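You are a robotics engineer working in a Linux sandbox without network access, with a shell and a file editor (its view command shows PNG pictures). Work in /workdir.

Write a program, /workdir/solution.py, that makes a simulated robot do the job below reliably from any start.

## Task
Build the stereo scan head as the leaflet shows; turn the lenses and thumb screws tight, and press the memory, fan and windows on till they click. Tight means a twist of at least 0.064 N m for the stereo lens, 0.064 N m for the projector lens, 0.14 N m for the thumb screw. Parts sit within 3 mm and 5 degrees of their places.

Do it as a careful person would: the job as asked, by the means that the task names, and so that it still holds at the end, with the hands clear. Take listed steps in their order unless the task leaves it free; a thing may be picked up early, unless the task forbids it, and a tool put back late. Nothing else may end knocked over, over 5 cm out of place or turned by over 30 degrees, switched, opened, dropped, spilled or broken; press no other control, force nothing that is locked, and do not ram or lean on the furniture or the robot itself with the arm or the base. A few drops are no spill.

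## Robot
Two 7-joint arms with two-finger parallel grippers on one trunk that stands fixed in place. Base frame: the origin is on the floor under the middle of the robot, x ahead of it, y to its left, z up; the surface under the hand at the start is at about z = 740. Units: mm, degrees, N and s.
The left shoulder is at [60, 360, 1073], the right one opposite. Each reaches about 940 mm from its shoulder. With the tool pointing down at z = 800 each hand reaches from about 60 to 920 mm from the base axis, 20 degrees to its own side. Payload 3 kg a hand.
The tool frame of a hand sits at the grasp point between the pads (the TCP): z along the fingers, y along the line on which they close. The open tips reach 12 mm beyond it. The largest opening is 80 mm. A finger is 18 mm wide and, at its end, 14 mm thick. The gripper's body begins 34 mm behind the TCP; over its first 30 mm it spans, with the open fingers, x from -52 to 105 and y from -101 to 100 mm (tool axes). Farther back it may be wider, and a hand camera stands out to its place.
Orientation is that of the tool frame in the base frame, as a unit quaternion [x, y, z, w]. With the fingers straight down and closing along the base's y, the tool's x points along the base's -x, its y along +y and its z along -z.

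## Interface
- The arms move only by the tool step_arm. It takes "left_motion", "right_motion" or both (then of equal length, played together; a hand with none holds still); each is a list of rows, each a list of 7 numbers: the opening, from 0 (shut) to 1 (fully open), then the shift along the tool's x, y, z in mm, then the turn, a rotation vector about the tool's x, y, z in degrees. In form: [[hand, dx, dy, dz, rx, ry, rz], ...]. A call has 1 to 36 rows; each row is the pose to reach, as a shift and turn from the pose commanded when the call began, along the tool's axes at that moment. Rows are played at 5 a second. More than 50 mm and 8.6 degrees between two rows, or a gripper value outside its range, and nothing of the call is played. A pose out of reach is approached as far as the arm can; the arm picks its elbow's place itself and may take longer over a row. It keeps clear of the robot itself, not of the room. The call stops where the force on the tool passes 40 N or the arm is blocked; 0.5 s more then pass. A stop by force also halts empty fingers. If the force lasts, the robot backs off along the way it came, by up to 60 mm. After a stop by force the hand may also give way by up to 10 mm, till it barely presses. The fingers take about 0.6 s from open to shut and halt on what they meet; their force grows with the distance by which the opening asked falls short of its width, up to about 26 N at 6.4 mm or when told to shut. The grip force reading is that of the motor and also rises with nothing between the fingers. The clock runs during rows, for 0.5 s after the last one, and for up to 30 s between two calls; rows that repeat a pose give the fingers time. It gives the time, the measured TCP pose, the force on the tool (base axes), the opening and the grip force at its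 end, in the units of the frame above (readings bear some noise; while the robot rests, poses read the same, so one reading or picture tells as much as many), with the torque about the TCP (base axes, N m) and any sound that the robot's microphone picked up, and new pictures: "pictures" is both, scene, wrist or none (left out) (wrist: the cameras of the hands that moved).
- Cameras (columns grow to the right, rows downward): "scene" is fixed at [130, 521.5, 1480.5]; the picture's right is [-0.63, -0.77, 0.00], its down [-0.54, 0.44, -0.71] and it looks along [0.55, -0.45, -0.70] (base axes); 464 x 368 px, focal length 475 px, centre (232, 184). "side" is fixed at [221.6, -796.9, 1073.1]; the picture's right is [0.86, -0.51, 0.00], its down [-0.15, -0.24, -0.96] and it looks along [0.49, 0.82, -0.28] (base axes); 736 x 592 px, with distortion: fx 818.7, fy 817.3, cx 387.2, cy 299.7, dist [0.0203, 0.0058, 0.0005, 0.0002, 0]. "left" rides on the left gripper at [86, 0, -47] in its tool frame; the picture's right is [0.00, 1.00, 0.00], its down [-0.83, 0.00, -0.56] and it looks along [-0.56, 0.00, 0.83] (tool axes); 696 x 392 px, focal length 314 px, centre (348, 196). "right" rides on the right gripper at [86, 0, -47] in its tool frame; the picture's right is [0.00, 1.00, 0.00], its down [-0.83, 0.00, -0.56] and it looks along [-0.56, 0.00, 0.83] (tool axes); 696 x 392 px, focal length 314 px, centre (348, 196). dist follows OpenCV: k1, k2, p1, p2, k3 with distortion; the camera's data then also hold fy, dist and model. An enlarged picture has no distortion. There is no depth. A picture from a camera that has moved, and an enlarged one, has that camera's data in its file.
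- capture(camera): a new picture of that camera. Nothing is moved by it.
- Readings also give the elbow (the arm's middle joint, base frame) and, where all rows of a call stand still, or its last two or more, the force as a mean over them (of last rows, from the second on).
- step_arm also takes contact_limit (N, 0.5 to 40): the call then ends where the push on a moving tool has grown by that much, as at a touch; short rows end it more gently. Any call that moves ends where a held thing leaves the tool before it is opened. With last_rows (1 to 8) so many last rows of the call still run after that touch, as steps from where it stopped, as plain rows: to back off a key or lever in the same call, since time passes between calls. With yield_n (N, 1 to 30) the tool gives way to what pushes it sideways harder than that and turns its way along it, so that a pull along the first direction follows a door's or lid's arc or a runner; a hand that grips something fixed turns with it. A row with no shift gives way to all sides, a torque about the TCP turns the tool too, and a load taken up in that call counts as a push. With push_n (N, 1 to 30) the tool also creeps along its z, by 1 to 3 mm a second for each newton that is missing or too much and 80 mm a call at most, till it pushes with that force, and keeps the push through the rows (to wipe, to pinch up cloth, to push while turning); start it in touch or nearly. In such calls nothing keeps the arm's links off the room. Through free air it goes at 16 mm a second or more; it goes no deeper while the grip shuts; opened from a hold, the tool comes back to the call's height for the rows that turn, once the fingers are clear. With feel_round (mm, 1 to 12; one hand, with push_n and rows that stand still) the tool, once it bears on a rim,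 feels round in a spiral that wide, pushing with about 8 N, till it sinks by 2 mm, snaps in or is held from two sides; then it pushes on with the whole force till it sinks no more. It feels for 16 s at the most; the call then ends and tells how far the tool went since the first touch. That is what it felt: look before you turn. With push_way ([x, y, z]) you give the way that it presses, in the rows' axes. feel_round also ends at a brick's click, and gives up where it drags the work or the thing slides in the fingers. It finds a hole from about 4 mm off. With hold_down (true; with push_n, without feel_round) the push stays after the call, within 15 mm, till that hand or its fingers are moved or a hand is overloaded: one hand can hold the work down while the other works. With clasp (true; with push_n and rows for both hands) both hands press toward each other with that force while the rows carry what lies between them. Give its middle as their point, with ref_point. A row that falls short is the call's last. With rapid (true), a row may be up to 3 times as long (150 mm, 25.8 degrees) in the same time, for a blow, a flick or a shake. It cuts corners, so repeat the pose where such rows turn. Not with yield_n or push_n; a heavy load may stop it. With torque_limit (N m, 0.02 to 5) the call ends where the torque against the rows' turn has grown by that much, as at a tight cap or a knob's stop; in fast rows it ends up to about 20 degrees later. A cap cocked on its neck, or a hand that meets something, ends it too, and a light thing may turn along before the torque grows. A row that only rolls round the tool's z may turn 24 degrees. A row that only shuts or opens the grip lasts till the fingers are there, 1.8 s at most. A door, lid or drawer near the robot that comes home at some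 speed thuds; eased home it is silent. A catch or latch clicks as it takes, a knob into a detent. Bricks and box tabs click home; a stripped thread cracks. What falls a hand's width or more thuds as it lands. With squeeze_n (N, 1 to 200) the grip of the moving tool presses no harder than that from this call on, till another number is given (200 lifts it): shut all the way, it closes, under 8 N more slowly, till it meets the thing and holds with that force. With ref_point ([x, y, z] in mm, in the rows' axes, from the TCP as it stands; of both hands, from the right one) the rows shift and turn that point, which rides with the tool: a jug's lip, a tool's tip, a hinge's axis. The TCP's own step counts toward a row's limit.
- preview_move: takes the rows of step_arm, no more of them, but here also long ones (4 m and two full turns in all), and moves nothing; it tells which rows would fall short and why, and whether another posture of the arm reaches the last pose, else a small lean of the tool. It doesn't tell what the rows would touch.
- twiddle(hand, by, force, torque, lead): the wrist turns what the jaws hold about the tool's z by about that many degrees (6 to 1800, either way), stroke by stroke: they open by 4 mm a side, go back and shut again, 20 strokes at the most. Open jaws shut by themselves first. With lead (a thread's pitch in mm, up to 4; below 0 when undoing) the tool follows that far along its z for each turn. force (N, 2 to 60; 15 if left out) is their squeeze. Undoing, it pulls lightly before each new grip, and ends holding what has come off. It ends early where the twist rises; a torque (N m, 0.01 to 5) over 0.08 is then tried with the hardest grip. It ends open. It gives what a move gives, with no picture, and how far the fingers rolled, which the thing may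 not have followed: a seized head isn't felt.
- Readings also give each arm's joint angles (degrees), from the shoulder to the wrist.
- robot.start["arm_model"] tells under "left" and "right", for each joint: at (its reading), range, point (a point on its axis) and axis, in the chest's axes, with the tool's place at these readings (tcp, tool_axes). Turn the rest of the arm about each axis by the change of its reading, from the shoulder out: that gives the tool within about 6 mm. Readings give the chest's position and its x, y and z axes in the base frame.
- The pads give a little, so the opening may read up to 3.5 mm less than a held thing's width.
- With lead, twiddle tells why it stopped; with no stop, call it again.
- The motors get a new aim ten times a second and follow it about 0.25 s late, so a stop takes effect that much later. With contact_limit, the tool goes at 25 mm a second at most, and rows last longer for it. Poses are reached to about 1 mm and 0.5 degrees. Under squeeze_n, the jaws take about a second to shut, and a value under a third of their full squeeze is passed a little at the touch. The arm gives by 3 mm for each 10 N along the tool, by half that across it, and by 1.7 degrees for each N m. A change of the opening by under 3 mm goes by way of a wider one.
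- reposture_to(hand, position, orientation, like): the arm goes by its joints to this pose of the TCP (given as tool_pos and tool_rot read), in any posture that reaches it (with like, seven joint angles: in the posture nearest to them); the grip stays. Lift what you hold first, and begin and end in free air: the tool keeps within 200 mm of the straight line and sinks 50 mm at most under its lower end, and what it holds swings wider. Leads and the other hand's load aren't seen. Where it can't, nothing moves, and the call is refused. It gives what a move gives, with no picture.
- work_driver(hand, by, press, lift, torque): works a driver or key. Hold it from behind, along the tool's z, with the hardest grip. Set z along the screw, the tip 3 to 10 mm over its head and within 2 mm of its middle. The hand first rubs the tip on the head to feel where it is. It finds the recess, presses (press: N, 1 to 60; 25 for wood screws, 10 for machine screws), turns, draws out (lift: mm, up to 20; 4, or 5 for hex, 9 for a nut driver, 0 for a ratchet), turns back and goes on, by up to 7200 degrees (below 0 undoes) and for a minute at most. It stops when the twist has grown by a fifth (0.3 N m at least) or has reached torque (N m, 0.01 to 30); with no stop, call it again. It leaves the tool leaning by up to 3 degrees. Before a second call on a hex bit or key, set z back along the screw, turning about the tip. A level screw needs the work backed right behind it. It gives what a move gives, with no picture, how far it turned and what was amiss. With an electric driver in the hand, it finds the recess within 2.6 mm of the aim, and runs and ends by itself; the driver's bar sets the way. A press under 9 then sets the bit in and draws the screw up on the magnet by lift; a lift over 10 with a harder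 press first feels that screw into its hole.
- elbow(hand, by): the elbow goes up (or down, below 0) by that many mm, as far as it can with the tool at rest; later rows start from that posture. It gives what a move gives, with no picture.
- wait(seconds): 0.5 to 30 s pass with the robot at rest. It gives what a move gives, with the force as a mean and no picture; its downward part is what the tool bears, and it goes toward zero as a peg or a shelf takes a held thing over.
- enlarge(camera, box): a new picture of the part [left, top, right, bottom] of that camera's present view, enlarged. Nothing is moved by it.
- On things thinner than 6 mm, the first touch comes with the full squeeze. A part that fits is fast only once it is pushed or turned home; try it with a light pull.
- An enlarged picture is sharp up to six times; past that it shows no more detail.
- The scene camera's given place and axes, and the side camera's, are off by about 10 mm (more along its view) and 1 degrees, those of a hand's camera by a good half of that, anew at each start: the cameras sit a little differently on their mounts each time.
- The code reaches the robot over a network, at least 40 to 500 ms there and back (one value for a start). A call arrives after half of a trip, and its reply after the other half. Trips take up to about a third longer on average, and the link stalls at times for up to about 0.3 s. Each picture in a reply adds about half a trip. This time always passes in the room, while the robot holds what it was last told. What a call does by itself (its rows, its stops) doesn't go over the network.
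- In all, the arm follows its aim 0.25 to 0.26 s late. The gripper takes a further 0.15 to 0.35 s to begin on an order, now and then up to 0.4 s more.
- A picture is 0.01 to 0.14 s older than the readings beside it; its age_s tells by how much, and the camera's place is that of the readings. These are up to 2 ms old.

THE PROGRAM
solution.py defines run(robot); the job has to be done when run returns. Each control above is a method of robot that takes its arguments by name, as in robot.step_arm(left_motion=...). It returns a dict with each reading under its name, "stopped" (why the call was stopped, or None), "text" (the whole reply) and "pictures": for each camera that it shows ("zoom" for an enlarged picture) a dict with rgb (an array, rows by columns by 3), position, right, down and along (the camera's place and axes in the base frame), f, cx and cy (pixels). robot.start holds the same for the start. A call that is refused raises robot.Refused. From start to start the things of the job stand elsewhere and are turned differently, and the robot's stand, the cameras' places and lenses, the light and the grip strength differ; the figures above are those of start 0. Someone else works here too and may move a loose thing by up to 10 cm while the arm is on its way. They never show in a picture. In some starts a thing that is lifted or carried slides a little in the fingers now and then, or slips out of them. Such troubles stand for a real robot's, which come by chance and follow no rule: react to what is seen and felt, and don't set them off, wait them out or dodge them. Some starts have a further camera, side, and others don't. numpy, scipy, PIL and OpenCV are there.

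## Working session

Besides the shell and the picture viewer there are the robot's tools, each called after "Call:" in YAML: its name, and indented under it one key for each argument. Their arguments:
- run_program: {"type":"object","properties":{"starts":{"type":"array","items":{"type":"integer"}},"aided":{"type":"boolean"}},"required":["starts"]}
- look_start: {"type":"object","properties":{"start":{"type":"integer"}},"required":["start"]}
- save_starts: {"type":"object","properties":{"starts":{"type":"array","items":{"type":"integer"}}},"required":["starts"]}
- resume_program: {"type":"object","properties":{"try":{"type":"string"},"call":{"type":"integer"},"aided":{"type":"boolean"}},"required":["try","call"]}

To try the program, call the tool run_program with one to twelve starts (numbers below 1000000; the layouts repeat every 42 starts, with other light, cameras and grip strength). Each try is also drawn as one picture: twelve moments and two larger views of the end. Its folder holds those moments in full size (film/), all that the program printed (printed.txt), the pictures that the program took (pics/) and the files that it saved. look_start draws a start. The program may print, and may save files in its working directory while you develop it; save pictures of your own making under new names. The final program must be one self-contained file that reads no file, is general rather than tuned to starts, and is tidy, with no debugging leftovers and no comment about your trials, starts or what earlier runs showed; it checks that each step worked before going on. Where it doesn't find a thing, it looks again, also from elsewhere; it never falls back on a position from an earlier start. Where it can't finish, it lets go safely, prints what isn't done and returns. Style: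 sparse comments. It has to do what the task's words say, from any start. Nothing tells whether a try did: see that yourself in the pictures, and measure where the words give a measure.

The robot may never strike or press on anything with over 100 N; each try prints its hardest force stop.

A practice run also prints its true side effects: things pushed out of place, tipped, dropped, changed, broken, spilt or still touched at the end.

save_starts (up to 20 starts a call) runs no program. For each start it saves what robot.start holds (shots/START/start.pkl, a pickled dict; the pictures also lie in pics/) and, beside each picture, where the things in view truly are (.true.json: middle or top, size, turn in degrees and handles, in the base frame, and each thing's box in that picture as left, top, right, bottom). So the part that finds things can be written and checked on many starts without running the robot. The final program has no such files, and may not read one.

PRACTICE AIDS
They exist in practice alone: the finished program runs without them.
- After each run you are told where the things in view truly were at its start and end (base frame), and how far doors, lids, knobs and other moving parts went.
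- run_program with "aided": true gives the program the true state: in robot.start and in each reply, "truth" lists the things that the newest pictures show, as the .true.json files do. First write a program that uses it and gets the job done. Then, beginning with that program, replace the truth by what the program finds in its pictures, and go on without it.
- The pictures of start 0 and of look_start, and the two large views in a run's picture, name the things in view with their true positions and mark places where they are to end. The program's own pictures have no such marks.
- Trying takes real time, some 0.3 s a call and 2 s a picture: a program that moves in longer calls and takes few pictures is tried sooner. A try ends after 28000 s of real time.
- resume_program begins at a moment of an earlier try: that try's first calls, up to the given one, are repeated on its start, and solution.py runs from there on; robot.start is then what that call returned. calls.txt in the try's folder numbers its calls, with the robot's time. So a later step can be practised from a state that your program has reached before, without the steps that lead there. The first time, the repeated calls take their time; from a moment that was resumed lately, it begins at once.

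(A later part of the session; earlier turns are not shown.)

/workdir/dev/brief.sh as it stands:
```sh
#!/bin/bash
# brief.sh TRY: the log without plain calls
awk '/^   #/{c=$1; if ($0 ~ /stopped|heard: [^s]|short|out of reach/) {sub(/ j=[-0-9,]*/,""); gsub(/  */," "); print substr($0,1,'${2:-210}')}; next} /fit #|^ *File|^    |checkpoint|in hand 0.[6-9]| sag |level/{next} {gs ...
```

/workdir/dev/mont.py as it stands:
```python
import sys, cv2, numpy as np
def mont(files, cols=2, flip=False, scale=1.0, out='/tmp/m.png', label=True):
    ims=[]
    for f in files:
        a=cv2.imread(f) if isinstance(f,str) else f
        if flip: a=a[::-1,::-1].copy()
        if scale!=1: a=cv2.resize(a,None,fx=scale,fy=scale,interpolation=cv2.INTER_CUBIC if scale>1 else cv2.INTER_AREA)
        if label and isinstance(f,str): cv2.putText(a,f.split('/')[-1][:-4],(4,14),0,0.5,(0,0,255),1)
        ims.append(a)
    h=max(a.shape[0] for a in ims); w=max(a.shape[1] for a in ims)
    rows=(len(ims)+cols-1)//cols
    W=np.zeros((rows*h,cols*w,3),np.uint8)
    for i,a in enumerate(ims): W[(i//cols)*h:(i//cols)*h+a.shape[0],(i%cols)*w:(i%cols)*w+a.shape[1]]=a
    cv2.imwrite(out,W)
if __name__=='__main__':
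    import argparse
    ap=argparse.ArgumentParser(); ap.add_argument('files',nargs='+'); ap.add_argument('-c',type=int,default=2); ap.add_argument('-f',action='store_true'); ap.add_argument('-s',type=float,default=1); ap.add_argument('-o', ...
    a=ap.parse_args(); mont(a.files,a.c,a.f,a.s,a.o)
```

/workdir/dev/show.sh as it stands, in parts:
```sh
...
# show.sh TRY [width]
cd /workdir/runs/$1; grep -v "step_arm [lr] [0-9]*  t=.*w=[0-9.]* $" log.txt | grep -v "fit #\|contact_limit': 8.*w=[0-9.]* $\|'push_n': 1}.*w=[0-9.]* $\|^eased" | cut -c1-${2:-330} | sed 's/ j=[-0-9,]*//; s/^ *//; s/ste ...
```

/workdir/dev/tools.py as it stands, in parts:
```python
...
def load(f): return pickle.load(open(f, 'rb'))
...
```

```bash
cd /workdir; bash dev/brief.sh 040_start90 170 | sed -n '/right lens/,$p' | head -50; grep -nE "sighting|picture s" runs/040_start90/log.txt | sed 's/  */ /g' | head -8
```

```text
#68 right lens / stereo lens final right 0.46 [ 0. -0. 33.] (([ 0., -0., 0.]), 45.00000000050305) 7 29.50 None
#79 DROP 1 stereo lens [ 656.7 -132.31 842.1 ] 0.00
#79 LOST dropped on purpose
#86  place stereo lens 0.32 [ 704.7 -162.31 754. ]
#92  sighting stereo lens 0.16 0.33 [ 701.01 -146.75 778.61] 169.87
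#92  picture s093 rejected
#98  sighting stereo lens 0.22 0.38 [ 675.6 -169.55 785.22] 159.01
#98  picture s099 rejected
#98  place stereo lens 0.29 [656.7 -96.31 772. ]
#104  sighting stereo lens 0.51 0.81 [ 647.32 -127.89 786.06] 16.30
#104  picture s105 accepted
#104 right lens / stereo lens relay left 1.24 [ 2.26 -1.3 29.08] (([-5.29, 6.09, 0. ]), -49.009639094736976) 7 29.80 None
#108  still there 0.62 0.64
#112  in hand 0.55
 #117 step_arm l 8 {'contact_limit': 4} t=285 p=[518.8 4.6 802.1] F=[0.2 1.3 1.6] M=0.000 g=37 w=28.4 stopped in row 2 (left hand): the force on the tool changed by as mu
#121 right lens / stereo lens final right 0.13 [-0. 0. 33.] (([ 0., -0., 0.]), 89.88615818085053) 7 29.50 None
#123 LOST the stereo lens is not where it was
#132  place stereo lens 0.50 [538.27 -16.33 760. ]
#140  sighting stereo lens 0.48 0.68 [532.31 -33.47 775.19] 90.07
#140  picture s141 rejected
#140  place stereo lens 0.19 [616.27 25.67 754. ]
#148  sighting stereo lens 0.21 0.29 [609.61 -3.3 772.47] 135.80
#148  picture s149 rejected
#156  sighting stereo lens 0.16 0.31 [608.91 -15.88 774.69] 164.70
#156  picture s157 rejected
#156  place stereo lens 0.18 [664.27 145.67 772. ]
#162  sighting stereo lens 0.34 0.32 [659.55 138.93 766.14] 95.29
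#162  picture s163 rejected
#168  sighting stereo lens 0.50 0.26 [687.01 117.8 769.22] 99.72
#168  picture s169 rejected
#168  place stereo lens 0.17 [640.27 -70.33 784. ]
#175  sighting stereo lens 0.29 0.27 [642.45 -99.1 792.03] 124.78
#175  picture s176 rejected
#183  place stereo lens 0.27 [522. -34. 760.]
#191  sighting stereo lens 0.40 0.68 [525.33 -30.84 773.67] 87.99
#191  picture s192 rejected
#197  sighting stereo lens 0.46 0.70 [532.62 -33.18 775.5 ] 90.29
#197  picture s198 rejected
#197  place stereo lens 0.23 [654. 158. 772.]
#197  place stereo lens 0.16 [600. 194. 748.]
#204  sighting stereo lens 0.10 0.19 [604.48 185.95 774.15] 165.45
#204  picture s205 rejected
#204  place stereo lens 0.15 [684. 170. 802.]
#213  sighting stereo lens 0.24 0.38 [671.86 181.47 784.51] 169.78
#213  picture s214 rejected
#219  sighting stereo lens 0.18 0.35 [673.39 186.03 780.85] 162.52
#219  picture s220 rejected
#219 TROUBLE Traceback (most recent call last):
#219 <run_path>.Missing: the stereo lens is not where it was
#219 
116: sighting stereo lens 0.16 0.33 [ 701.01 -146.75 778.61] 169.87
117: picture s093 rejected
121: sighting stereo lens 0.22 0.38 [ 675.6 -169.55 785.22] 159.01
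122: picture s099 rejected
127: sighting stereo lens 0.51 0.81 [ 647.32 -127.89 786.06] 16.30
128: picture s105 accepted
167: sighting stereo lens 0.48 0.68 [532.31 -33.47 775.19] 90.07
168: picture s141 rejected
```

View /workdir/runs/040_start90/film.png

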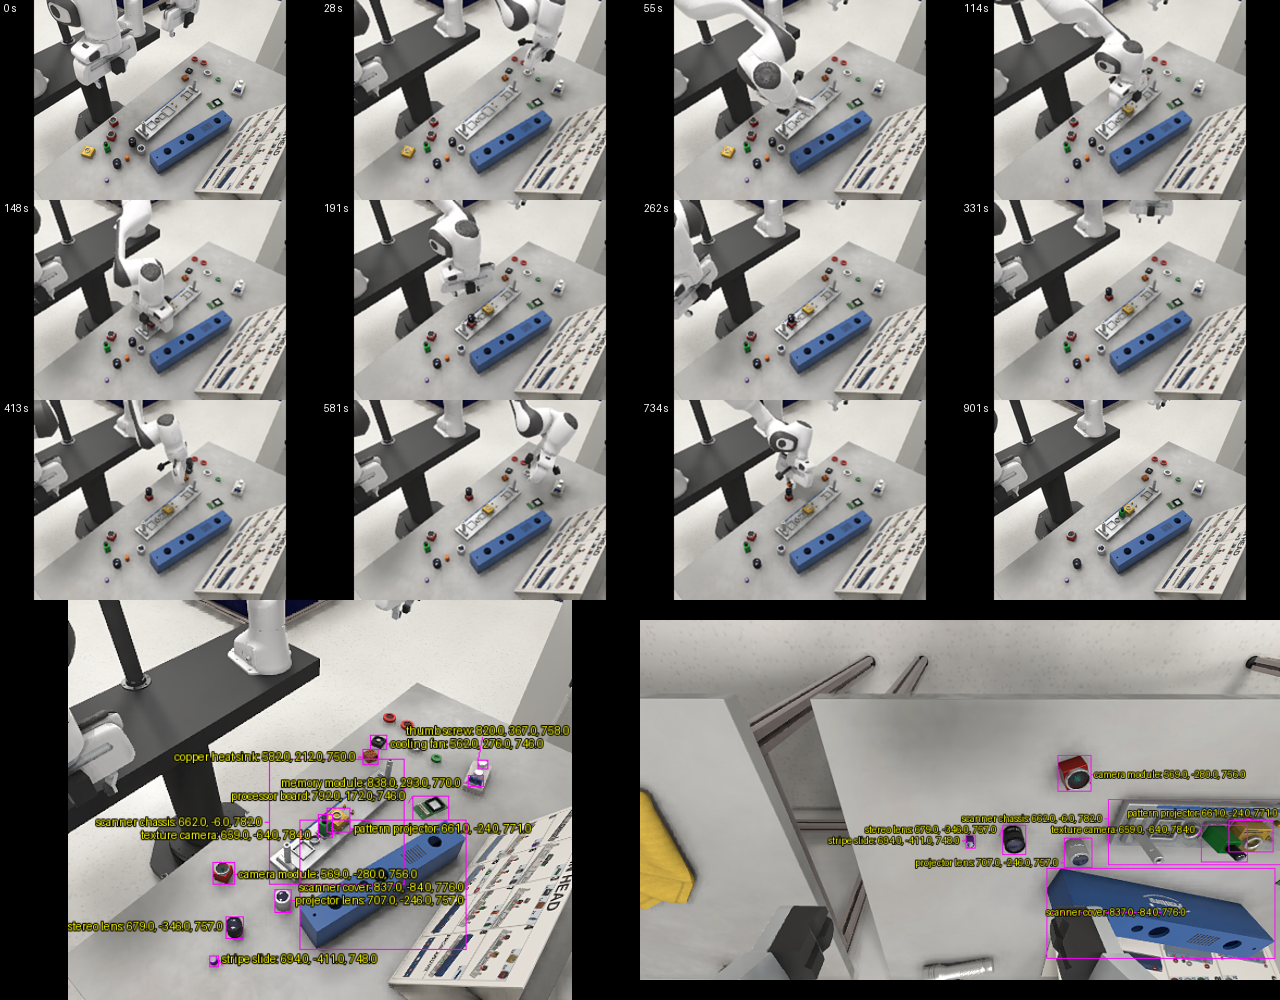

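```bash
cd /workdir; ls runs/040_start90/v1[01]*.jpg; python3 dev/mont.py runs/040_start90/s105.jpg runs/040_start90/v109.jpg runs/040_start90/v113.jpg runs/040_start90/v116.jpg -c 2 -s 0.9; sed -n '/still there/,/not where/p' runs/040_start90/log.txt | sed 's/  */ /g; s/ j=[-0-9,]*//' | cut -c1-170
```

```text
runs/040_start90/v113.jpg
runs/040_start90/v116.jpg
 still there 0.62 0.64
 #110 step_arm l 10 {'contact_limit': 8} t=273 p=[ 654.1 -129.9 814.5] F=[-1.7 0.4 -0.6] M=-0.010 g=0 w=43.6 
 #111 step_arm l 4 t=275 p=[ 652.9 -128.5 815.4] F=[-0.3 -0.7 0.4] M=0.020 g=0 w=43.6 
 #112 step_arm l 3 t=276 p=[ 654.4 -126.9 815.8] F=[2.3 2.2 0.7] M=0.050 g=37 w=30.1 
 fit #113 ['LENS'] moved [ 3.31 -2.89 1.01] [-1.82 0.03 0.09] support 0.55 0.88
 in hand 0.55
 #114 step_arm l 7 {'contact_limit': 10} t=279 p=[ 653. -128.8 841.2] F=[-0.1 0.4 -0.6] M=-0.020 g=37 w=29.0 
 #115 step_arm l 16 t=283 p=[518.6 4.4 802.3] F=[ 0.4 -0.7 3.5] M=-0.020 g=37 w=29.0 
 fit #116 ['LENS'] moved [ 0. 0. -0.04] [-0. 0. 0.] support 0.48 0.81
 sag 0.04 0.48
 #117 step_arm l 8 {'contact_limit': 4} t=285 p=[518.8 4.6 802.1] F=[0.2 1.3 1.6] M=0.000 g=37 w=28.4 stopped in row 2 (left hand): the force on the tool changed by as mu
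 #118 step_arm l 10 {'push_n': 3} t=287 p=[518.8 4.5 802. ] F=[0.7 0.7 2.6] M=-0.010 g=36 w=28.4 
 #119 step_arm l 4 {'push_n': 1} t=289 p=[518.5 4.8 802.1] F=[ 0.2 -0.2 -0.5] M=-0.010 g=37 w=28.4 
 #120 step_arm l 3 t=290 p=[518.5 4.8 802.1] F=[ 0. 0.1 -0.1] M=0.010 g=0 w=39.7 
 #121 step_arm l 6 t=292 p=[518.4 4.3 836.3] F=[ 0.9 -0.6 -0.8] M=-0.010 g=0 w=39.7 
right lens / stereo lens final right 0.13 [-0. 0. 33.] (array([ 0., -0., 0.]), 89.88615818085053) 7 29.50 None
 #122 step_arm l 14 t=296 p=[ 479.7 429. 1029.2] F=[-0.8 0.3 0.3] M=0.020 g=0 w=39.7 
 #123 step_arm r 25 t=302 p=[519.2 2.5 817. ] F=[0.1 0. 0.8] M=-0.030 g=0 w=44.3 
 fit #124 ['LENS'] moved [ 0.47 -0.55 -0. ] [-0. -0. 0.] support 0.20 1.00
LOST the stereo lens is not where it was
 still there 0.94 0.04
 #249 step_arm r 8 t=694 p=[ 757.2 -174.4 804.5] F=[ 0. 0.3 -0.1] M=-0.020 g=0 w=43.1 
 #250 step_arm r 10 {'contact_limit': 8} t=697 p=[ 757.2 -175.4 759.4] F=[-0.6 -0.1 0.6] M=0.000 g=0 w=43.1 
 #251 step_arm r 4 t=699 p=[ 757.2 -175.4 759.9] F=[ 0.4 0.8 -0.1] M=0.000 g=0 w=43.1 
 #252 step_arm r 3 t=701 p=[ 757.2 -175.5 759.8] F=[-0.7 -0.1 -0.3] M=-0.010 g=37 w=14.3 
 fit #253 ['CARTRIDGE'] moved [0. 0. 0.] [-0. 0. -0.] support 0.00 0.00
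 in hand 0.00
 #254 step_arm r 7 {'contact_limit': 10} t=703 p=[ 757.6 -175.6 785. ] F=[ 1.1 -0.1 -0.3] M=0.020 g=37 w=14.3 
 #255 step_arm r 22 t=708 p=[521.9 7.4 811.5] F=[-0.5 -0.3 0.9] M=-0.020 g=38 w=14.8 stops so far: 1, the hardest at 40 N | stopped in row 22 (right hand): the force on t
 #256 step_arm r 22 t=714 p=[ 478.6 -431.5 1030.3] F=[-0.1 -0.2 0.4] M=0.020 g=37 w=14.8 stops so far: 1, the hardest at 40 N
 #257 step_arm r 35 t=721 p=[521.9 11.5 810.8] F=[-0.6 0.3 0.7] M=0.020 g=37 w=14.8 stops so far: 2, the hardest at 47 N | stopped in row 34 (right hand): the force on th
 #258 step_arm r 22 t=726 p=[ 480.4 -430.1 1029.8] F=[-0.6 -1. 0. ] M=-0.010 g=37 w=14.8 stops so far: 2, the hardest at 47 N
TROUBLE Traceback (most recent call last):
 File "solution.py", line 2426, in experiment
 job.fit_part(step); save(job, step.name)
 ~~~~~~~~~~~~^^^^^^
 File "solution.py", line 2254, in fit_part
 if self.advance(thing, step, goal):
 ~~~~~~~~~~~~^^^^^^^^^^^^^^^^^^^
 File "solution.py", line 2230, in advance
 return self.approach(self.target, way) and self.carry(self.target, way, step, goal)
 ~~~~~~~~~~^^^^^^^^^^^^^^^^^^^^^^^^^^^^^^
 File "solution.py", line 2215, in carry
 self.put_down(way.arm, way.goal)
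 ~~~~~~~~~~~~~^^^^^^^^^^^^^^^^^^^
 File "solution.py", line 2001, in put_down
 self.travel(arm, raised(goal, 30) @ inv(arm.hold))
 ~~~~~~~~~~~^^^^^^^^^^^^^^^^^^^^^^^^^^^^^^^^^^^^^^^
 File "solution.py", line 1669, in travel
 raise Trouble('the way is blocked')
<run_path>.Trouble: the way is blocked

 #259 step_arm r 35 t=734 p=[524.9 10.6 813.2] F=[ 0.6 0.3 -0.2] M=0.010 g=37 w=14.8 stops so far: 3, the hardest at 50 N | stopped in row 34 (right hand): the force on t
 #260 step_arm r 18 t=738 p=[ 480.8 -429.4 1033.1] F=[-1. 0. 0.4] M=0.000 g=38 w=14.8 stops so far: 3, the hardest at 50 N
 #261 step_arm r 35 t=746 p=[522. 10.5 811.6] F=[ 0.3 0.1 -0.5] M=-0.020 g=37 w=14.8 stops so far: 4, the hardest at 51 N | stopped in row 34 (right hand): the force on t
 #262 step_arm r 18 t=750 p=[ 480.8 -428.2 1031.5] F=[ 0.5 -0.1 -0.3] M=0.030 g=37 w=14.8 stops so far: 4, the hardest at 51 N
texture camera / texture camera final right 0.76 [ 0. -0. 40.] (array([-0., 0., 0.]), 66.48492778098597) 7 22 None
 #263 step_arm r 22 t=756 p=[ 599.8 -328.3 824.1] F=[-0.2 -0.3 0.1] M=-0.010 g=0 w=35.8 heard: thud, thud, thud | stops so far: 4, the hardest at 51 N
 fit #264 ['TEXTURE'] moved [ 0.37 -0.49 -0. ] [-0. -0. 1.49] support 0.86 0.93
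 #265 step_arm r 10 {'contact_limit': 8} t=759 p=[ 600.2 -329.2 781.8] F=[-0.4 -0.5 -0.6] M=0.000 g=0 w=35.8 stops so far: 4, the hardest at 51 N
 #266 step_arm r 4 t=760 p=[ 600.4 -329.2 780.4] F=[ 0.3 -0.3 -0.3] M=-0.040 g=0 w=35.8 stops so far: 4, the hardest at 51 N
 #267 step_arm r 3 t=762 p=[ 600.4 -329.2 780.3] F=[-0.4 0.1 0.4] M=0.030 g=37 w=21.1 stops so far: 4, the hardest at 51 N
 fit #268 ['TEXTURE'] moved [-0.23 -0.05 -0.01] [-0.13 -1.49 0.56] support 0.91 0.54
 in hand 0.91
 #269 step_arm r 7 {'contact_limit': 10} t=765 p=[ 599.7 -329.1 805.4] F=[ 0.1 -0.1 -0.6] M=0.020 g=37 w=21.1 stops so far: 4, the hardest at 51 N
 #270 step_arm r 20 t=770 p=[657.8 -64.4 839.5] F=[-0.5 -0.5 -0.3] M=-0.030 g=37 w=21.1 stops so far: 4, the hardest at 51 N
 #271 step_arm r 3 t=772 p=[657.8 -64.4 839.5] F=[ 0.7 -0.9 0.8] M=0.000 g=0 w=33.1 stops so far: 4, the hardest at 51 N
DROP 1 texture camera [657.83 -64.36 827.7 ] 0.36
LOST dropped on purpose
 #272 step_arm r 3 t=773 p=[657.8 -64.4 839.5] F=[0. 0.6 1.1] M=-0.010 g=0 w=41.9 stops so far: 4, the hardest at 51 N
 #273 step_arm r 6 t=775 p=[658.6 -64.6 879. ] F=[ 0.2 -0.1 0.3] M=0.040 g=0 w=41.9 stops so far: 4, the hardest at 51 N
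== checkpoint seek call 273
 #274 step_arm r 17 t=779 p=[703.4 -65.1 927. ] F=[-0.1 -0.3 -0.5] M=0.020 g=0 w=80.0 stops so far: 4, the hardest at 51 N
 #276 step_arm r 17 t=784 p=[657.6 -63.7 932.7] F=[ 0.1 -0.8 -0.4] M=-0.010 g=0 w=80.0 stops so far: 4, the hardest at 51 N
 #278 step_arm r 25 t=790 p=[635. -24.6 927.3] F=[0.5 0.7 0.1] M=-0.020 g=0 w=80.0 stops so far: 4, the hardest at 51 N
 place texture camera 0.36 [777.83 -88.36 754. ]
 #280 step_arm r 14 t=795 p=[741.7 -67.9 836.3] F=[-0.3 0.4 0.6] M=0.000 g=0 w=80.0 stops so far: 4, the hardest at 51 N
 #282 step_arm r 19 t=800 p=[ 757.2 -124.3 838.2] F=[ 0.9 0.4 -0.3] M=0.010 g=0 w=80.0 stops so far: 4, the hardest at 51 N
 #284 step_arm r 18 t=804 p=[758.6 -77.2 844.6] F=[-0.2 -0.7 -0.2] M=-0.010 g=0 w=80.0 stops so far: 4, the hardest at 51 N
 sighting texture camera 0.82 0.99 [796.34 -94.89 751.02] 90.06
 picture s285 accepted
== checkpoint route call 285
texture camera / texture camera relay right 8.62 [ 0. 15.23 40.1 ] (array([-18.2 , -35.62, 0. ]), 152.93487302899564) 7 21.50 None
 #286 step_arm r 7 t=812 p=[761.1 -76.7 811.5] F=[ 0.3 -0.3 -0.7] M=-0.060 g=0 w=35.9 stops so far: 4, the hardest at 51 N
 still there 0.97 0.46
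 #288 step_arm r 10 {'contact_limit': 8} t=815 p=[759.9 -76.7 766. ] F=[-0.4 -0.1 0.2] M=0.010 g=0 w=35.9 stops so far: 4, the hardest at 51 N
 #289 step_arm r 4 t=817 p=[759.9 -76.7 766.1] F=[ 0.9 -0.6 0.5] M=0.010 g=0 w=35.9 stops so far: 4, the hardest at 51 N
 #290 step_arm r 4 t=818 p=[760.8 -76.1 765.8] F=[-0.3 -0.4 1.2] M=0.000 g=0 w=35.9 stops so far: 4, the hardest at 51 N
 #291 step_arm r 3 t=820 p=[760.8 -76. 765.9] F=[ 0.1 -0.5 -0.9] M=0.000 g=37 w=20.8 stops so far: 4, the hardest at 51 N
 fit #292 ['TEXTURE'] moved [-0.13 0.14 0.3 ] [0.12 0.2 0.15] support 0.96 0.69
 in hand 0.96
 #293 step_arm r 7 {'contact_limit': 10} t=823 p=[761.7 -75.9 790.3] F=[-0.2 0.3 -1. ] M=0.000 g=37 w=20.8 stops so far: 4, the hardest at 51 N
 #294 step_arm r 24 t=828 p=[519.9 -11.8 815.4] F=[ 0. 0.1 -0.2] M=0.030 g=36 w=20.8 heard: thud, thud | stops so far: 4, the hardest at 51 N
 fit #295 ['TEXTURE'] moved [-0.01 -0.06 -0.3 ] [ 0. -0. -0.] support 0.86 0.72
 SLID 1.01 0.86
 #296 step_arm r 8 {'contact_limit': 4} t=831 p=[520.3 -12.8 789.6] F=[ 0.3 -0.1 0.2] M=-0.020 g=37 w=20.8 stops so far: 4, the hardest at 51 N
 #297 step_arm r 10 {'push_n': 3} t=834 p=[520.4 -13.1 784.5] F=[-0.2 0.9 2. ] M=0.000 g=37 w=20.8 stops so far: 4, the hardest at 51 N
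 #298 step_arm r 4 {'push_n': 1} t=836 p=[520.5 -13.2 784.6] F=[-0.5 -0.4 -0.1] M=-0.050 g=37 w=20.8 stops so far: 4, the hardest at 51 N
 #299 step_arm r 3 t=837 p=[520.5 -13.2 784.6] F=[ 0.5 -0.3 0.1] M=0.020 g=0 w=32.0 stops so far: 4, the hardest at 51 N
 #300 step_arm r 6 t=839 p=[520.1 -13.3 819.3] F=[-0.2 0.6 0.1] M=-0.010 g=0 w=32.0 stops so far: 4, the hardest at 51 N
 #301 step_arm r 21 t=844 p=[561.8 -7. 851.8] F=[ 0.6 0.2 -0.3] M=0.010 g=0 w=79.7 stops so far: 4, the hardest at 51 N
 #303 step_arm r 17 t=849 p=[520.7 -15.9 861.1] F=[-0.4 -0.3 0.9] M=-0.010 g=0 w=79.7 stops so far: 4, the hardest at 51 N
 #305 step_arm r 17 t=853 p=[479.3 -5.8 852.5] F=[ 1.1 0.6 -0.7] M=0.000 g=0 w=79.7 stops so far: 4, the hardest at 51 N
 sighting texture camera 0.85 0.97 [520.28 -7.1 740.15] 0.07
 picture s306 accepted
texture camera / texture camera final left 0.82 [-0. 0. 38.] (array([0., 0., 0.]), 179.59823608611464) 7 22 None
 #307 step_arm r 13 t=860 p=[ 479.2 -431. 1030.3] F=[-0.9 -0.1 0.4] M=-0.020 g=0 w=79.7 stops so far: 4, the hardest at 51 N
 #308 step_arm l 20 t=865 p=[ 514.5 49.7 1032.1] F=[ 0.1 -0.4 0.5] M=-0.030 g=0 w=36.1 stops so far: 4, the hardest at 51 N
 #309 step_arm l 16 t=869 p=[520.9 -7.4 823.5] F=[0.2 0. 0.3] M=-0.010 g=0 w=36.1 stops so far: 4, the hardest at 51 N
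 fit #310 ['TEXTURE'] moved [-0.25 0.21 0. ] [-0. 0. 0.34] support 0.84 1.00
 #311 step_arm l 10 {'contact_limit': 8} t=873 p=[520.7 -7.5 778.2] F=[-0.4 0.8 0.5] M=0.000 g=0 w=36.1 stops so far: 4, the hardest at 51 N
 #312 step_arm l 3 t=874 p=[520.8 -7.4 778.2] F=[ 0.1 0.2 -0.7] M=0.000 g=38 w=21.1 stops so far: 4, the hardest at 51 N
 fit #313 ['TEXTURE'] moved [-1.09 -0.1 1.15] [-0.3 0.81 -0.01] support 0.92 0.62
 in hand 0.92
 #314 step_arm l 7 {'contact_limit': 10} t=877 p=[520.4 -6.9 803.1] F=[0.3 0. 0. ] M=0.010 g=37 w=21.1 stops so far: 4, the hardest at 51 N
 #315 step_arm l 18 t=881 p=[659.9 -63.3 836.5] F=[ 0.8 -0.3 -0.2] M=0.020 g=37 w=21.1 stops so far: 4, the hardest at 51 N
 fit #316 ['TEXTURE'] moved [-0.01 -0.01 0.33] [ 0. -0. -0.] support 0.94 0.62
 sag 0.37 0.94
 fit #317 ['CHASSIS'] moved [0.31 0.11 0. ] [-0. -0. -0.] support 0.80 0.13
 fit #317 ['CHASSIS'] moved [-0.67 0.1 0. ] [-0. -0. -0.] support 0.80 0.12
 #318 step_arm l 7 {'contact_limit': 6} t=885 p=[660.6 -64. 804.5] F=[-1.5 -0.2 -0.2] M=-0.020 g=37 w=21.1 stops so far: 4, the hardest at 51 N
 #319 step_arm l 4 t=886 p=[659.1 -64. 804.3] F=[ 0.8 0. -0.6] M=0.000 g=37 w=21.1 stops so far: 4, the hardest at 51 N
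 #320 step_arm l 16 {'push_n': 4, 'yield_n': 1.5} t=890 p=[659.6 -64.1 794.2] F=[-1.2 1.2 4.8] M=0.030 g=37 w=21.1 stops so far: 4, the hardest at 51 N
 level [0.05 0.24 0. ] [0. 0. 0.29]
 #321 step_arm l 5 {'push_n': 1} t=892 p=[659.3 -63.8 794.3] F=[ 0.5 0.3 -0.5] M=0.000 g=37 w=21.1 stops so far: 4, the hardest at 51 N
 #322 step_arm l 3 t=894 p=[659.3 -63.8 794.3] F=[-0.3 0.4 0.2] M=0.000 g=0 w=29.3 stops so far: 4, the hardest at 51 N
 #323 step_arm l 7 t=896 p=[659.7 -63.5 839.4] F=[-0.6 1.1 0.9] M=0.020 g=0 w=29.3 stops so far: 4, the hardest at 51 N
 fit #324 ['TEXTURE'] moved [-0.23 -0.02 0. ] [0. 0. 0.37] support 0.89 0.87
 left [-0.41 -0.15] 0.82 0.89
== checkpoint texture camera call 324
 #325 step_arm l 16 t=900 p=[ 481.3 430.1 1031. ] F=[0.2 0.2 0.4] M=-0.020 g=0 w=29.3 stops so far: 4, the hardest at 51 N[ WARN:0@0.017] global loadsave.cpp:275 findDecoder imread_('runs/040_start90/v109.jpg'): can't open/read file: check file path/integrity
Traceback (most recent call last):
  File "/workdir/dev/mont.py", line 18, in <module>
    a=ap.parse_args(); mont(a.files,a.c,a.f,a.s,a.o)
                       ~~~~^^^^^^^^^^^^^^^^^^^^^^^^^
  File "/workdir/dev/mont.py", line 7, in mont
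    if scale!=1: a=cv2.resize(a,None,fx=scale,fy=scale,interpolation=cv2.INTER_CUBIC if scale>1 else cv2.INTER_AREA)
                   ~~~~~~~~~~^^^^^^^^^^^^^^^^^^^^^^^^^^^^^^^^^^^^^^^^^^^^^^^^^^^^^^^^^^^^^^^^^^^^^^^^^^^^^^^^^^^^^^^
cv2.error: OpenCV(4.12.0) /io/opencv/modules/imgproc/src/resize.cpp:4208: error: (-215:Assertion failed) !ssize.empty() in function 'resize'
```

View /tmp/m.png

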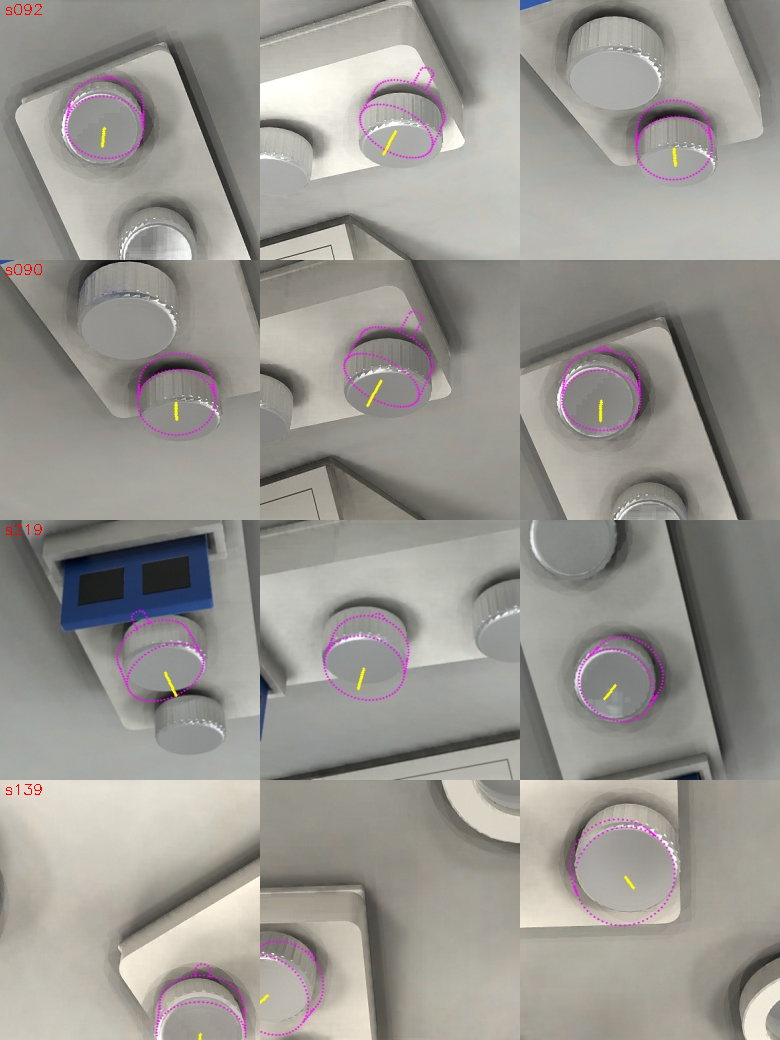

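```bash
cd /workdir; ls runs/040_start91/s*.jpg runs/040_start9[78]/s*.jpg runs/040_start99/s*.jpg | sed 's/runs.040_start//' | tr '\n' ' '; python3 dev/mont.py runs/040_start90/s105.jpg runs/040_start90/s141.jpg -c 1 -s 1.3; bash dev/brief.sh 040_start91 120 | sed -n '/DROP.*lens/,$p' | grep -v picture | head -14
```

```text
91/s057.jpg 91/s079.jpg 91/s126.jpg 91/s150.jpg 91/s176.jpg 91/s231.jpg 91/s237.jpg 91/s244.jpg 91/s252.jpg 91/s258.jpg 91/s265.jpg 91/s271.jpg 91/s283.jpg 91/s289.jpg 91/s295.jpg 91/s301.jpg 97/s072.jpg 97/s117.jpg 97/s138.jpg 97/s156.jpg 97/s214.jpg 97/s221.jpg 97/s227.jpg 97/s233.jpg 97/s241.jpg 97/s249.jpg 97/s261.jpg 97/s267.jpg 97/s273.jpg 97/s300.jpg 97/s340.jpg 97/s366.jpg 98/s048.jpg 98/s140.jpg 98/s160.jpg 98/s185.jpg 98/s208.jpg 98/s232.jpg 98/s252.jpg 98/s275.jpg 99/s107.jpg 99/s124.jpg 99/s145.jpg 99/s176.jpg 99/s214.jpg 99/s259.jpg #215 DROP 0.98 projector lens [681.75 -43.27 847.6 ] 0.11
#215 LOST dropped on purpose
#222  place projector lens 0.21 [651.75 76.73 778. ]
#230  sighting projector lens 0.28 0.85 [650.27 80.62 756.6 ] 15.47
#236  sighting projector lens 0.30 0.84 [646.39 113.25 751.3 ] 11.84
#236  place projector lens 0.20 [681.75 -79.27 772. ]
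#243  sighting projector lens 0.27 0.86 [673.29 -99.51 784.97] 170.60
#251  sighting projector lens 0.23 0.89 [674.39 -98.53 785.03] 174.74
#251  place projector lens 0.15 [ 681.75 -121.27 772. ]
#257  sighting projector lens 0.31 0.86 [679.88 -99.75 760.67] 53.28
#257  place projector lens 0.15 [639.75 118.73 772. ]
#264  sighting projector lens 0.35 0.86 [666.9 116.3 773.28] 85.26
#270  sighting projector lens 0.41 0.82 [666.83 115.93 766.34] 81.11
#276  place projector lens 0.21 [654. 80. 766.]
```

View /tmp/m.png

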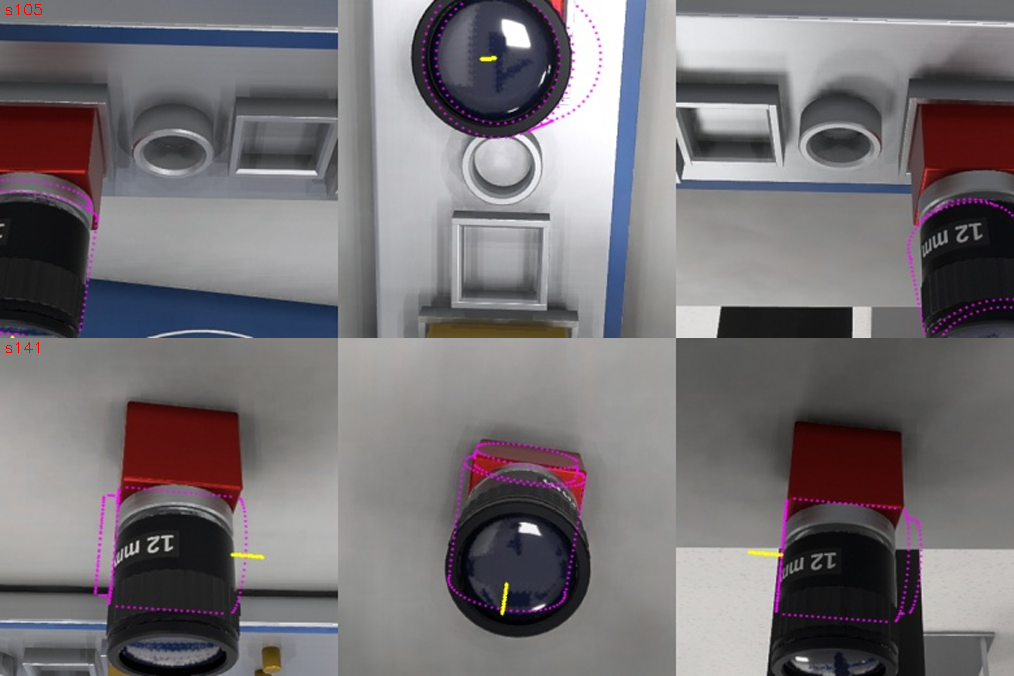

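```bash
cd /workdir; python3 dev/mont.py runs/040_start91/s231.jpg runs/040_start91/s283.jpg runs/040_start99/s107.jpg -c 1 -s 1.1; python3 - <<'E'
import pickle
for n in (231, 237, 283, 289): print(pickle.load(open('/workdir/runs/040_start91/s%d.pkl' % n, 'rb'))[2])
E
bash dev/brief.sh 040_start99 190 | sed -n '/DROP.*memory/,/^left camera/p' | grep -vE "picture|^#[0-9]+ $" | head -40
```

```text
[649.75031517  86.73412952 770.        ]
[641.75031517 100.73412952 774.        ]
[644. 178. 770.]
[634. 180. 766.]
#93 DROP 1 memory module [706.71 29.43 821.9 ] 0.16
#93 LOST dropped on purpose
#100  place memory module 0.22 [700.71 35.43 778. ]
#106  sighting memory module 0.82 0.87 [701.07 23.74 775.83] 85.27
#106 memory / memory module handover right 15.47 [12.11 0. 19.74] (([29.89, 2.55, 0. ]), 95.31314792137101) 7 32.00 None
#110  still there 0.76 0.20
#123  sighting memory module 0.80 0.95 [593.78 -11.21 890.46] 48.63
#123  seen in hand [ 1.95 -1.95 -0.97] [ 9.78 -2.94 -2.6 ]
#127 REGRIP the memory module has slid in the fingers
 #128 step_arm r 12 t=292 p=[533.2 1.4 833.9] F=[0.4 0.6 0. ] M=0.010 g=38 w=30.7 stops so far: 1, the hardest at 40 N | stopped in row 10 (right hand): the force on the tool passed its limi
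 #130 step_arm r 34 t=305 p=[533.8 2.8 833.5] F=[-0.8 -0.7 2.1] M=-0.030 g=38 w=30.7 stops so far: 2, the hardest at 40 N | stopped in row 32 (right hand): the force on the tool passed its l
#131 TROUBLE Traceback (most recent call last):
#131 <run_path>.Regrip: the memory module has slid in the fingers
#131 During handling of the above exception, another exception occurred:
#131 Traceback (most recent call last):
#131 <run_path>.Regrip: the memory module has slid in the fingers
#131 During handling of the above exception, another exception occurred:
#131 Traceback (most recent call last):
#131 <run_path>.Trouble: the way is blocked
#144  sighting memory module 0.79 0.89 [506.09 -3.74 741.11] 89.94
#144 fan / fan final left 4.17 [-0. 0. 16.] (([-0., 0., 0.]), -71.31820328887189) 7 32.70 None
#162 DROP 1 fan [702.24 65.41 830.9 ] 0.26
#162 LOST dropped on purpose
#169  place fan 0.30 [696.24 149.41 766. ]
#175  sighting fan 0.72 0.94 [699.86 164.47 744.85] 156.95
#175 fan / green window relay left 4.02 [-0. -0. 19.2] (([0., 0., 0.]), 1.2852292886425158e-09) 7 27.00 None
#189 TROUBLE Traceback (most recent call last):
#189 <run_path>.Trouble: there is no way to grip the fan
#190 left camera / camera module final left 1.26 [-0. 0. 25.] (([ 0., -0., 0.]), -115.30384734901138) 7 30 None
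#200 DROP 0.97 camera module [702. 112.25 834.6 ] 0.36
#200 LOST dropped on purpose
#207  place camera module 0.23 [690. 118.25 772. ]
#213  sighting camera module 0.72 0.90 [698.46 112.92 755.52] 0.77
#213 left camera / camera module final left 1.70 [-0. 0. 25.] (([-0., -0., 0.]), -83.91013787224968) 7 30 None
#220  in hand 0.59
#235  left [-0.06 0.23] 0.06 0.84
#235 left lens / stereo lens final left 0.24 [-0. -0. 33.] (([-0., -0., 0.]), -74.99999999989068) 7 29.50 None
#245 DROP 1 stereo lens [698.61 114.03 840.4 ] 0.11
#245 LOST dropped on purpose
#252  place stereo lens 0.16 [704.61 114.03 808. ]
```

View /tmp/m.png

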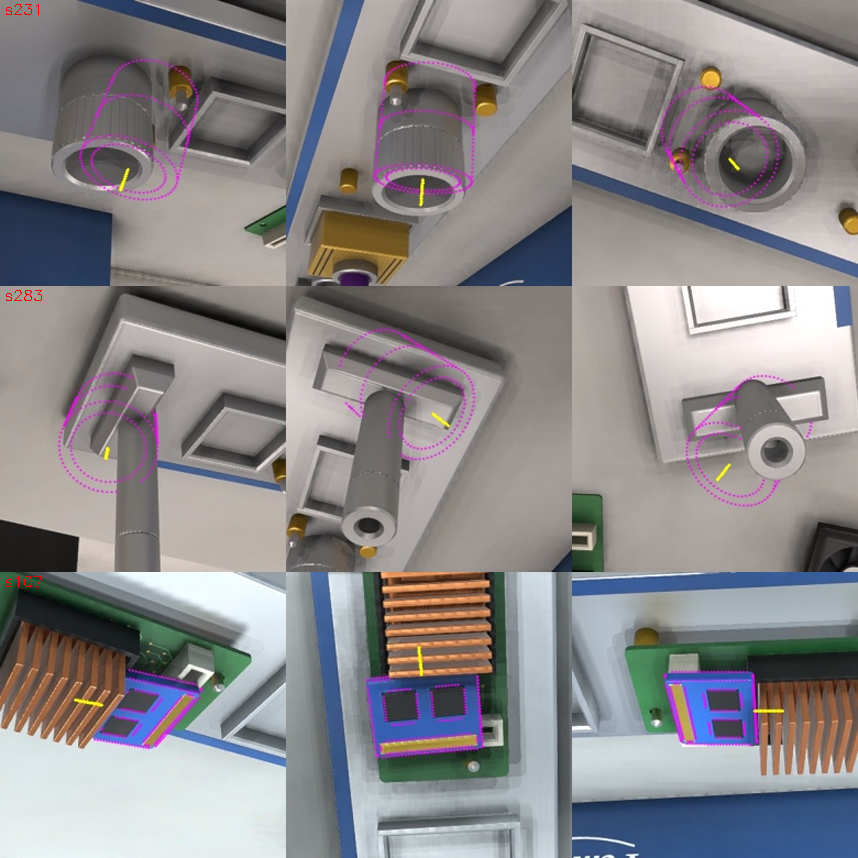

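```bash
cd /workdir; python3 dev/mont.py runs/040_start99/s176.jpg runs/040_start98/s140.jpg runs/040_start98/s160.jpg runs/040_start98/s275.jpg -c 1 -s 1; bash dev/brief.sh 040_start98 150 | sed -n '/DROP/,$p' | grep -vE "picture|^#[0-9]+ $" | head -32;  bash dev/brief.sh 040_start97 150 | sed -n '/^#[0-9]* right screw/,$p' | grep -vE "picture|^#[0-9]+ $" | head -14
```

```text
#132 DROP 0.88 cover [730.34 -22.94 896.8 ] 0.20
#132 LOST dropped on purpose
#139  sighting cover 0.69 0.93 [704.62 -21.05 761.12] 11.68
#139 cover / cover relay right 9.41 [180.05 0. 44.71] (([60.43, -5.52, 0. ]), -81.79140780860655) 7 58.00 None
#141  still there 0.85 0.55
#159  sighting cover 0.70 0.94 [782.9 -26.36 761.1 ] 7.40
#159 cover / cover relay left 17.20 [-180.67 0. 46.41] (([-60.13, -4.14, 0. ]), 102.38353070023777) 3.50 58.00 None
#163  still there 0.85 0.15
#171  SLID 1.38 0.43
 #173 step_arm l 7 {'contact_limit': 4} t=385 p=[829.2 150.7 873.8] F=[-0.2 1.3 -1.1] M=-0.080 g=25 w=57.8 stopped in row 3 (left hand): the force on 
#184  sighting cover 0.74 0.94 [802.76 -13.47 760.13] 9.17
#184 cover / cover relay left 12.93 [-181.88 0. 45.7 ] (([-60.24, 4.7 , 0. ]), 96.10292579753889) 7 58.00 None
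#188  still there 0.86 0.67
#195  SLID 1.73 0.56
 #197 step_arm l 7 {'contact_limit': 4} t=451 p=[829.9 154.2 877.8] F=[-0.7 -1.4 -3.8] M=-0.040 g=25 w=57.8 stopped in row 2 (left hand): the force on
#207  sighting cover 0.71 0.94 [801.07 -10.23 755.94] 0.20
#207 cover / cover relay right 0.55 [ 1.45 -0. 69.92] (([14.98, -0.68, 0. ]), 87.38921025097052) 8 58.00 None
 #217 step_arm r 8 {'contact_limit': 4} t=504 p=[781.3 8.6 839.4] F=[ 0.6 -0.1 -2.7] M=-0.040 g=25 w=58.1 stopped in row 6 (right hand): the force on 
#221 cover / cover final left 1.46 [-0.5 0. 71.74] (([-5. , 0.21, 0. ]), -92.44224631684966) 7 58 None
#223 LOST the cover is not where it was
#231  sighting cover 0.84 0.92 [789.81 9.88 761.36] 10.61
#231 cover / cover relay left 11.29 [-171.45 0. 38.45] (([-60.3 , 5.59, 0. ]), 72.55968911130407) 7 58.00 None
#233  still there 0.86 0.52
#239  SLID 1.71 0.66
 #241 step_arm l 7 {'contact_limit': 4} t=567 p=[829.1 142.7 870.2] F=[ 0.1 1.7 -1.7] M=-0.070 g=25 w=58.1 stopped in row 2 (left hand): the force on 
#251  sighting cover 0.77 0.95 [814.63 -8.29 759.55] 8.00
#251 cover / cover relay left 11.66 [-179.33 0. 43.69] (([-60.08, -5.43, 0. ]), 104.3709943603681) 7 58.00 None
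#255  still there 0.87 0.55
 #264 step_arm l 8 {'contact_limit': 4} t=632 p=[829.5 146.9 868.4] F=[-0.4 1. -1.8] M=-0.020 g=25 w=58.3 stopped in row 4 (left hand): the force on t
#274  sighting cover 0.75 0.94 [805.09 -15.08 762.51] 11.20
#274 TROUBLE Traceback (most recent call last):
#274 <run_path>.Trouble: there is no way to grip the cover
#185 right screw / thumb screw final left 4.14 [-0.78 -0.21 30.24] (([-3.78, -3.27, 0. ]), -49.15895691126063) 7 21.20 None
 #196 step_arm l 36 t=466 p=[577.6 -39.1 839.4] F=[-0.2 -1. 0.4] M=0.000 g=18 w=0.1 stopped in row 32 (left hand): the held thing left the tool; the c
#196 LOST the thumb screw has left the fingers
 #197 step_arm l 3 t=467 p=[578.5 -37.8 839.5] F=[ 0.1 -0.7 -1. ] M=-0.020 g=0 w=9.9 heard: thud, thud
#204  place thumb screw 0.19 [625.74 7.65 796. ]
#213  sighting thumb screw 0.30 0.71 [621.3 37.37 795.68] 78.73
#213  place thumb screw 0.16 [475.74 -40.35 742. ]
#220  sighting thumb screw 0.13 0.83 [468.5 -56.42 747.89] 24.93
#226  sighting thumb screw 0.14 0.83 [470.26 -77.94 751.81] 28.57
#226  place thumb screw 0.15 [ 475.74 -106.35 742. ]
#232  sighting thumb screw 0.10 0.80 [484.5 -99.43 741.86] 37.81
#232  place thumb screw 0.15 [625.74 43.65 802. ]
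#240  sighting thumb screw 0.30 0.71 [605.05 33.56 786.31] 43.98
#248  sighting thumb screw 0.29 0.72 [621.02 37.53 793.99] 73.75
```

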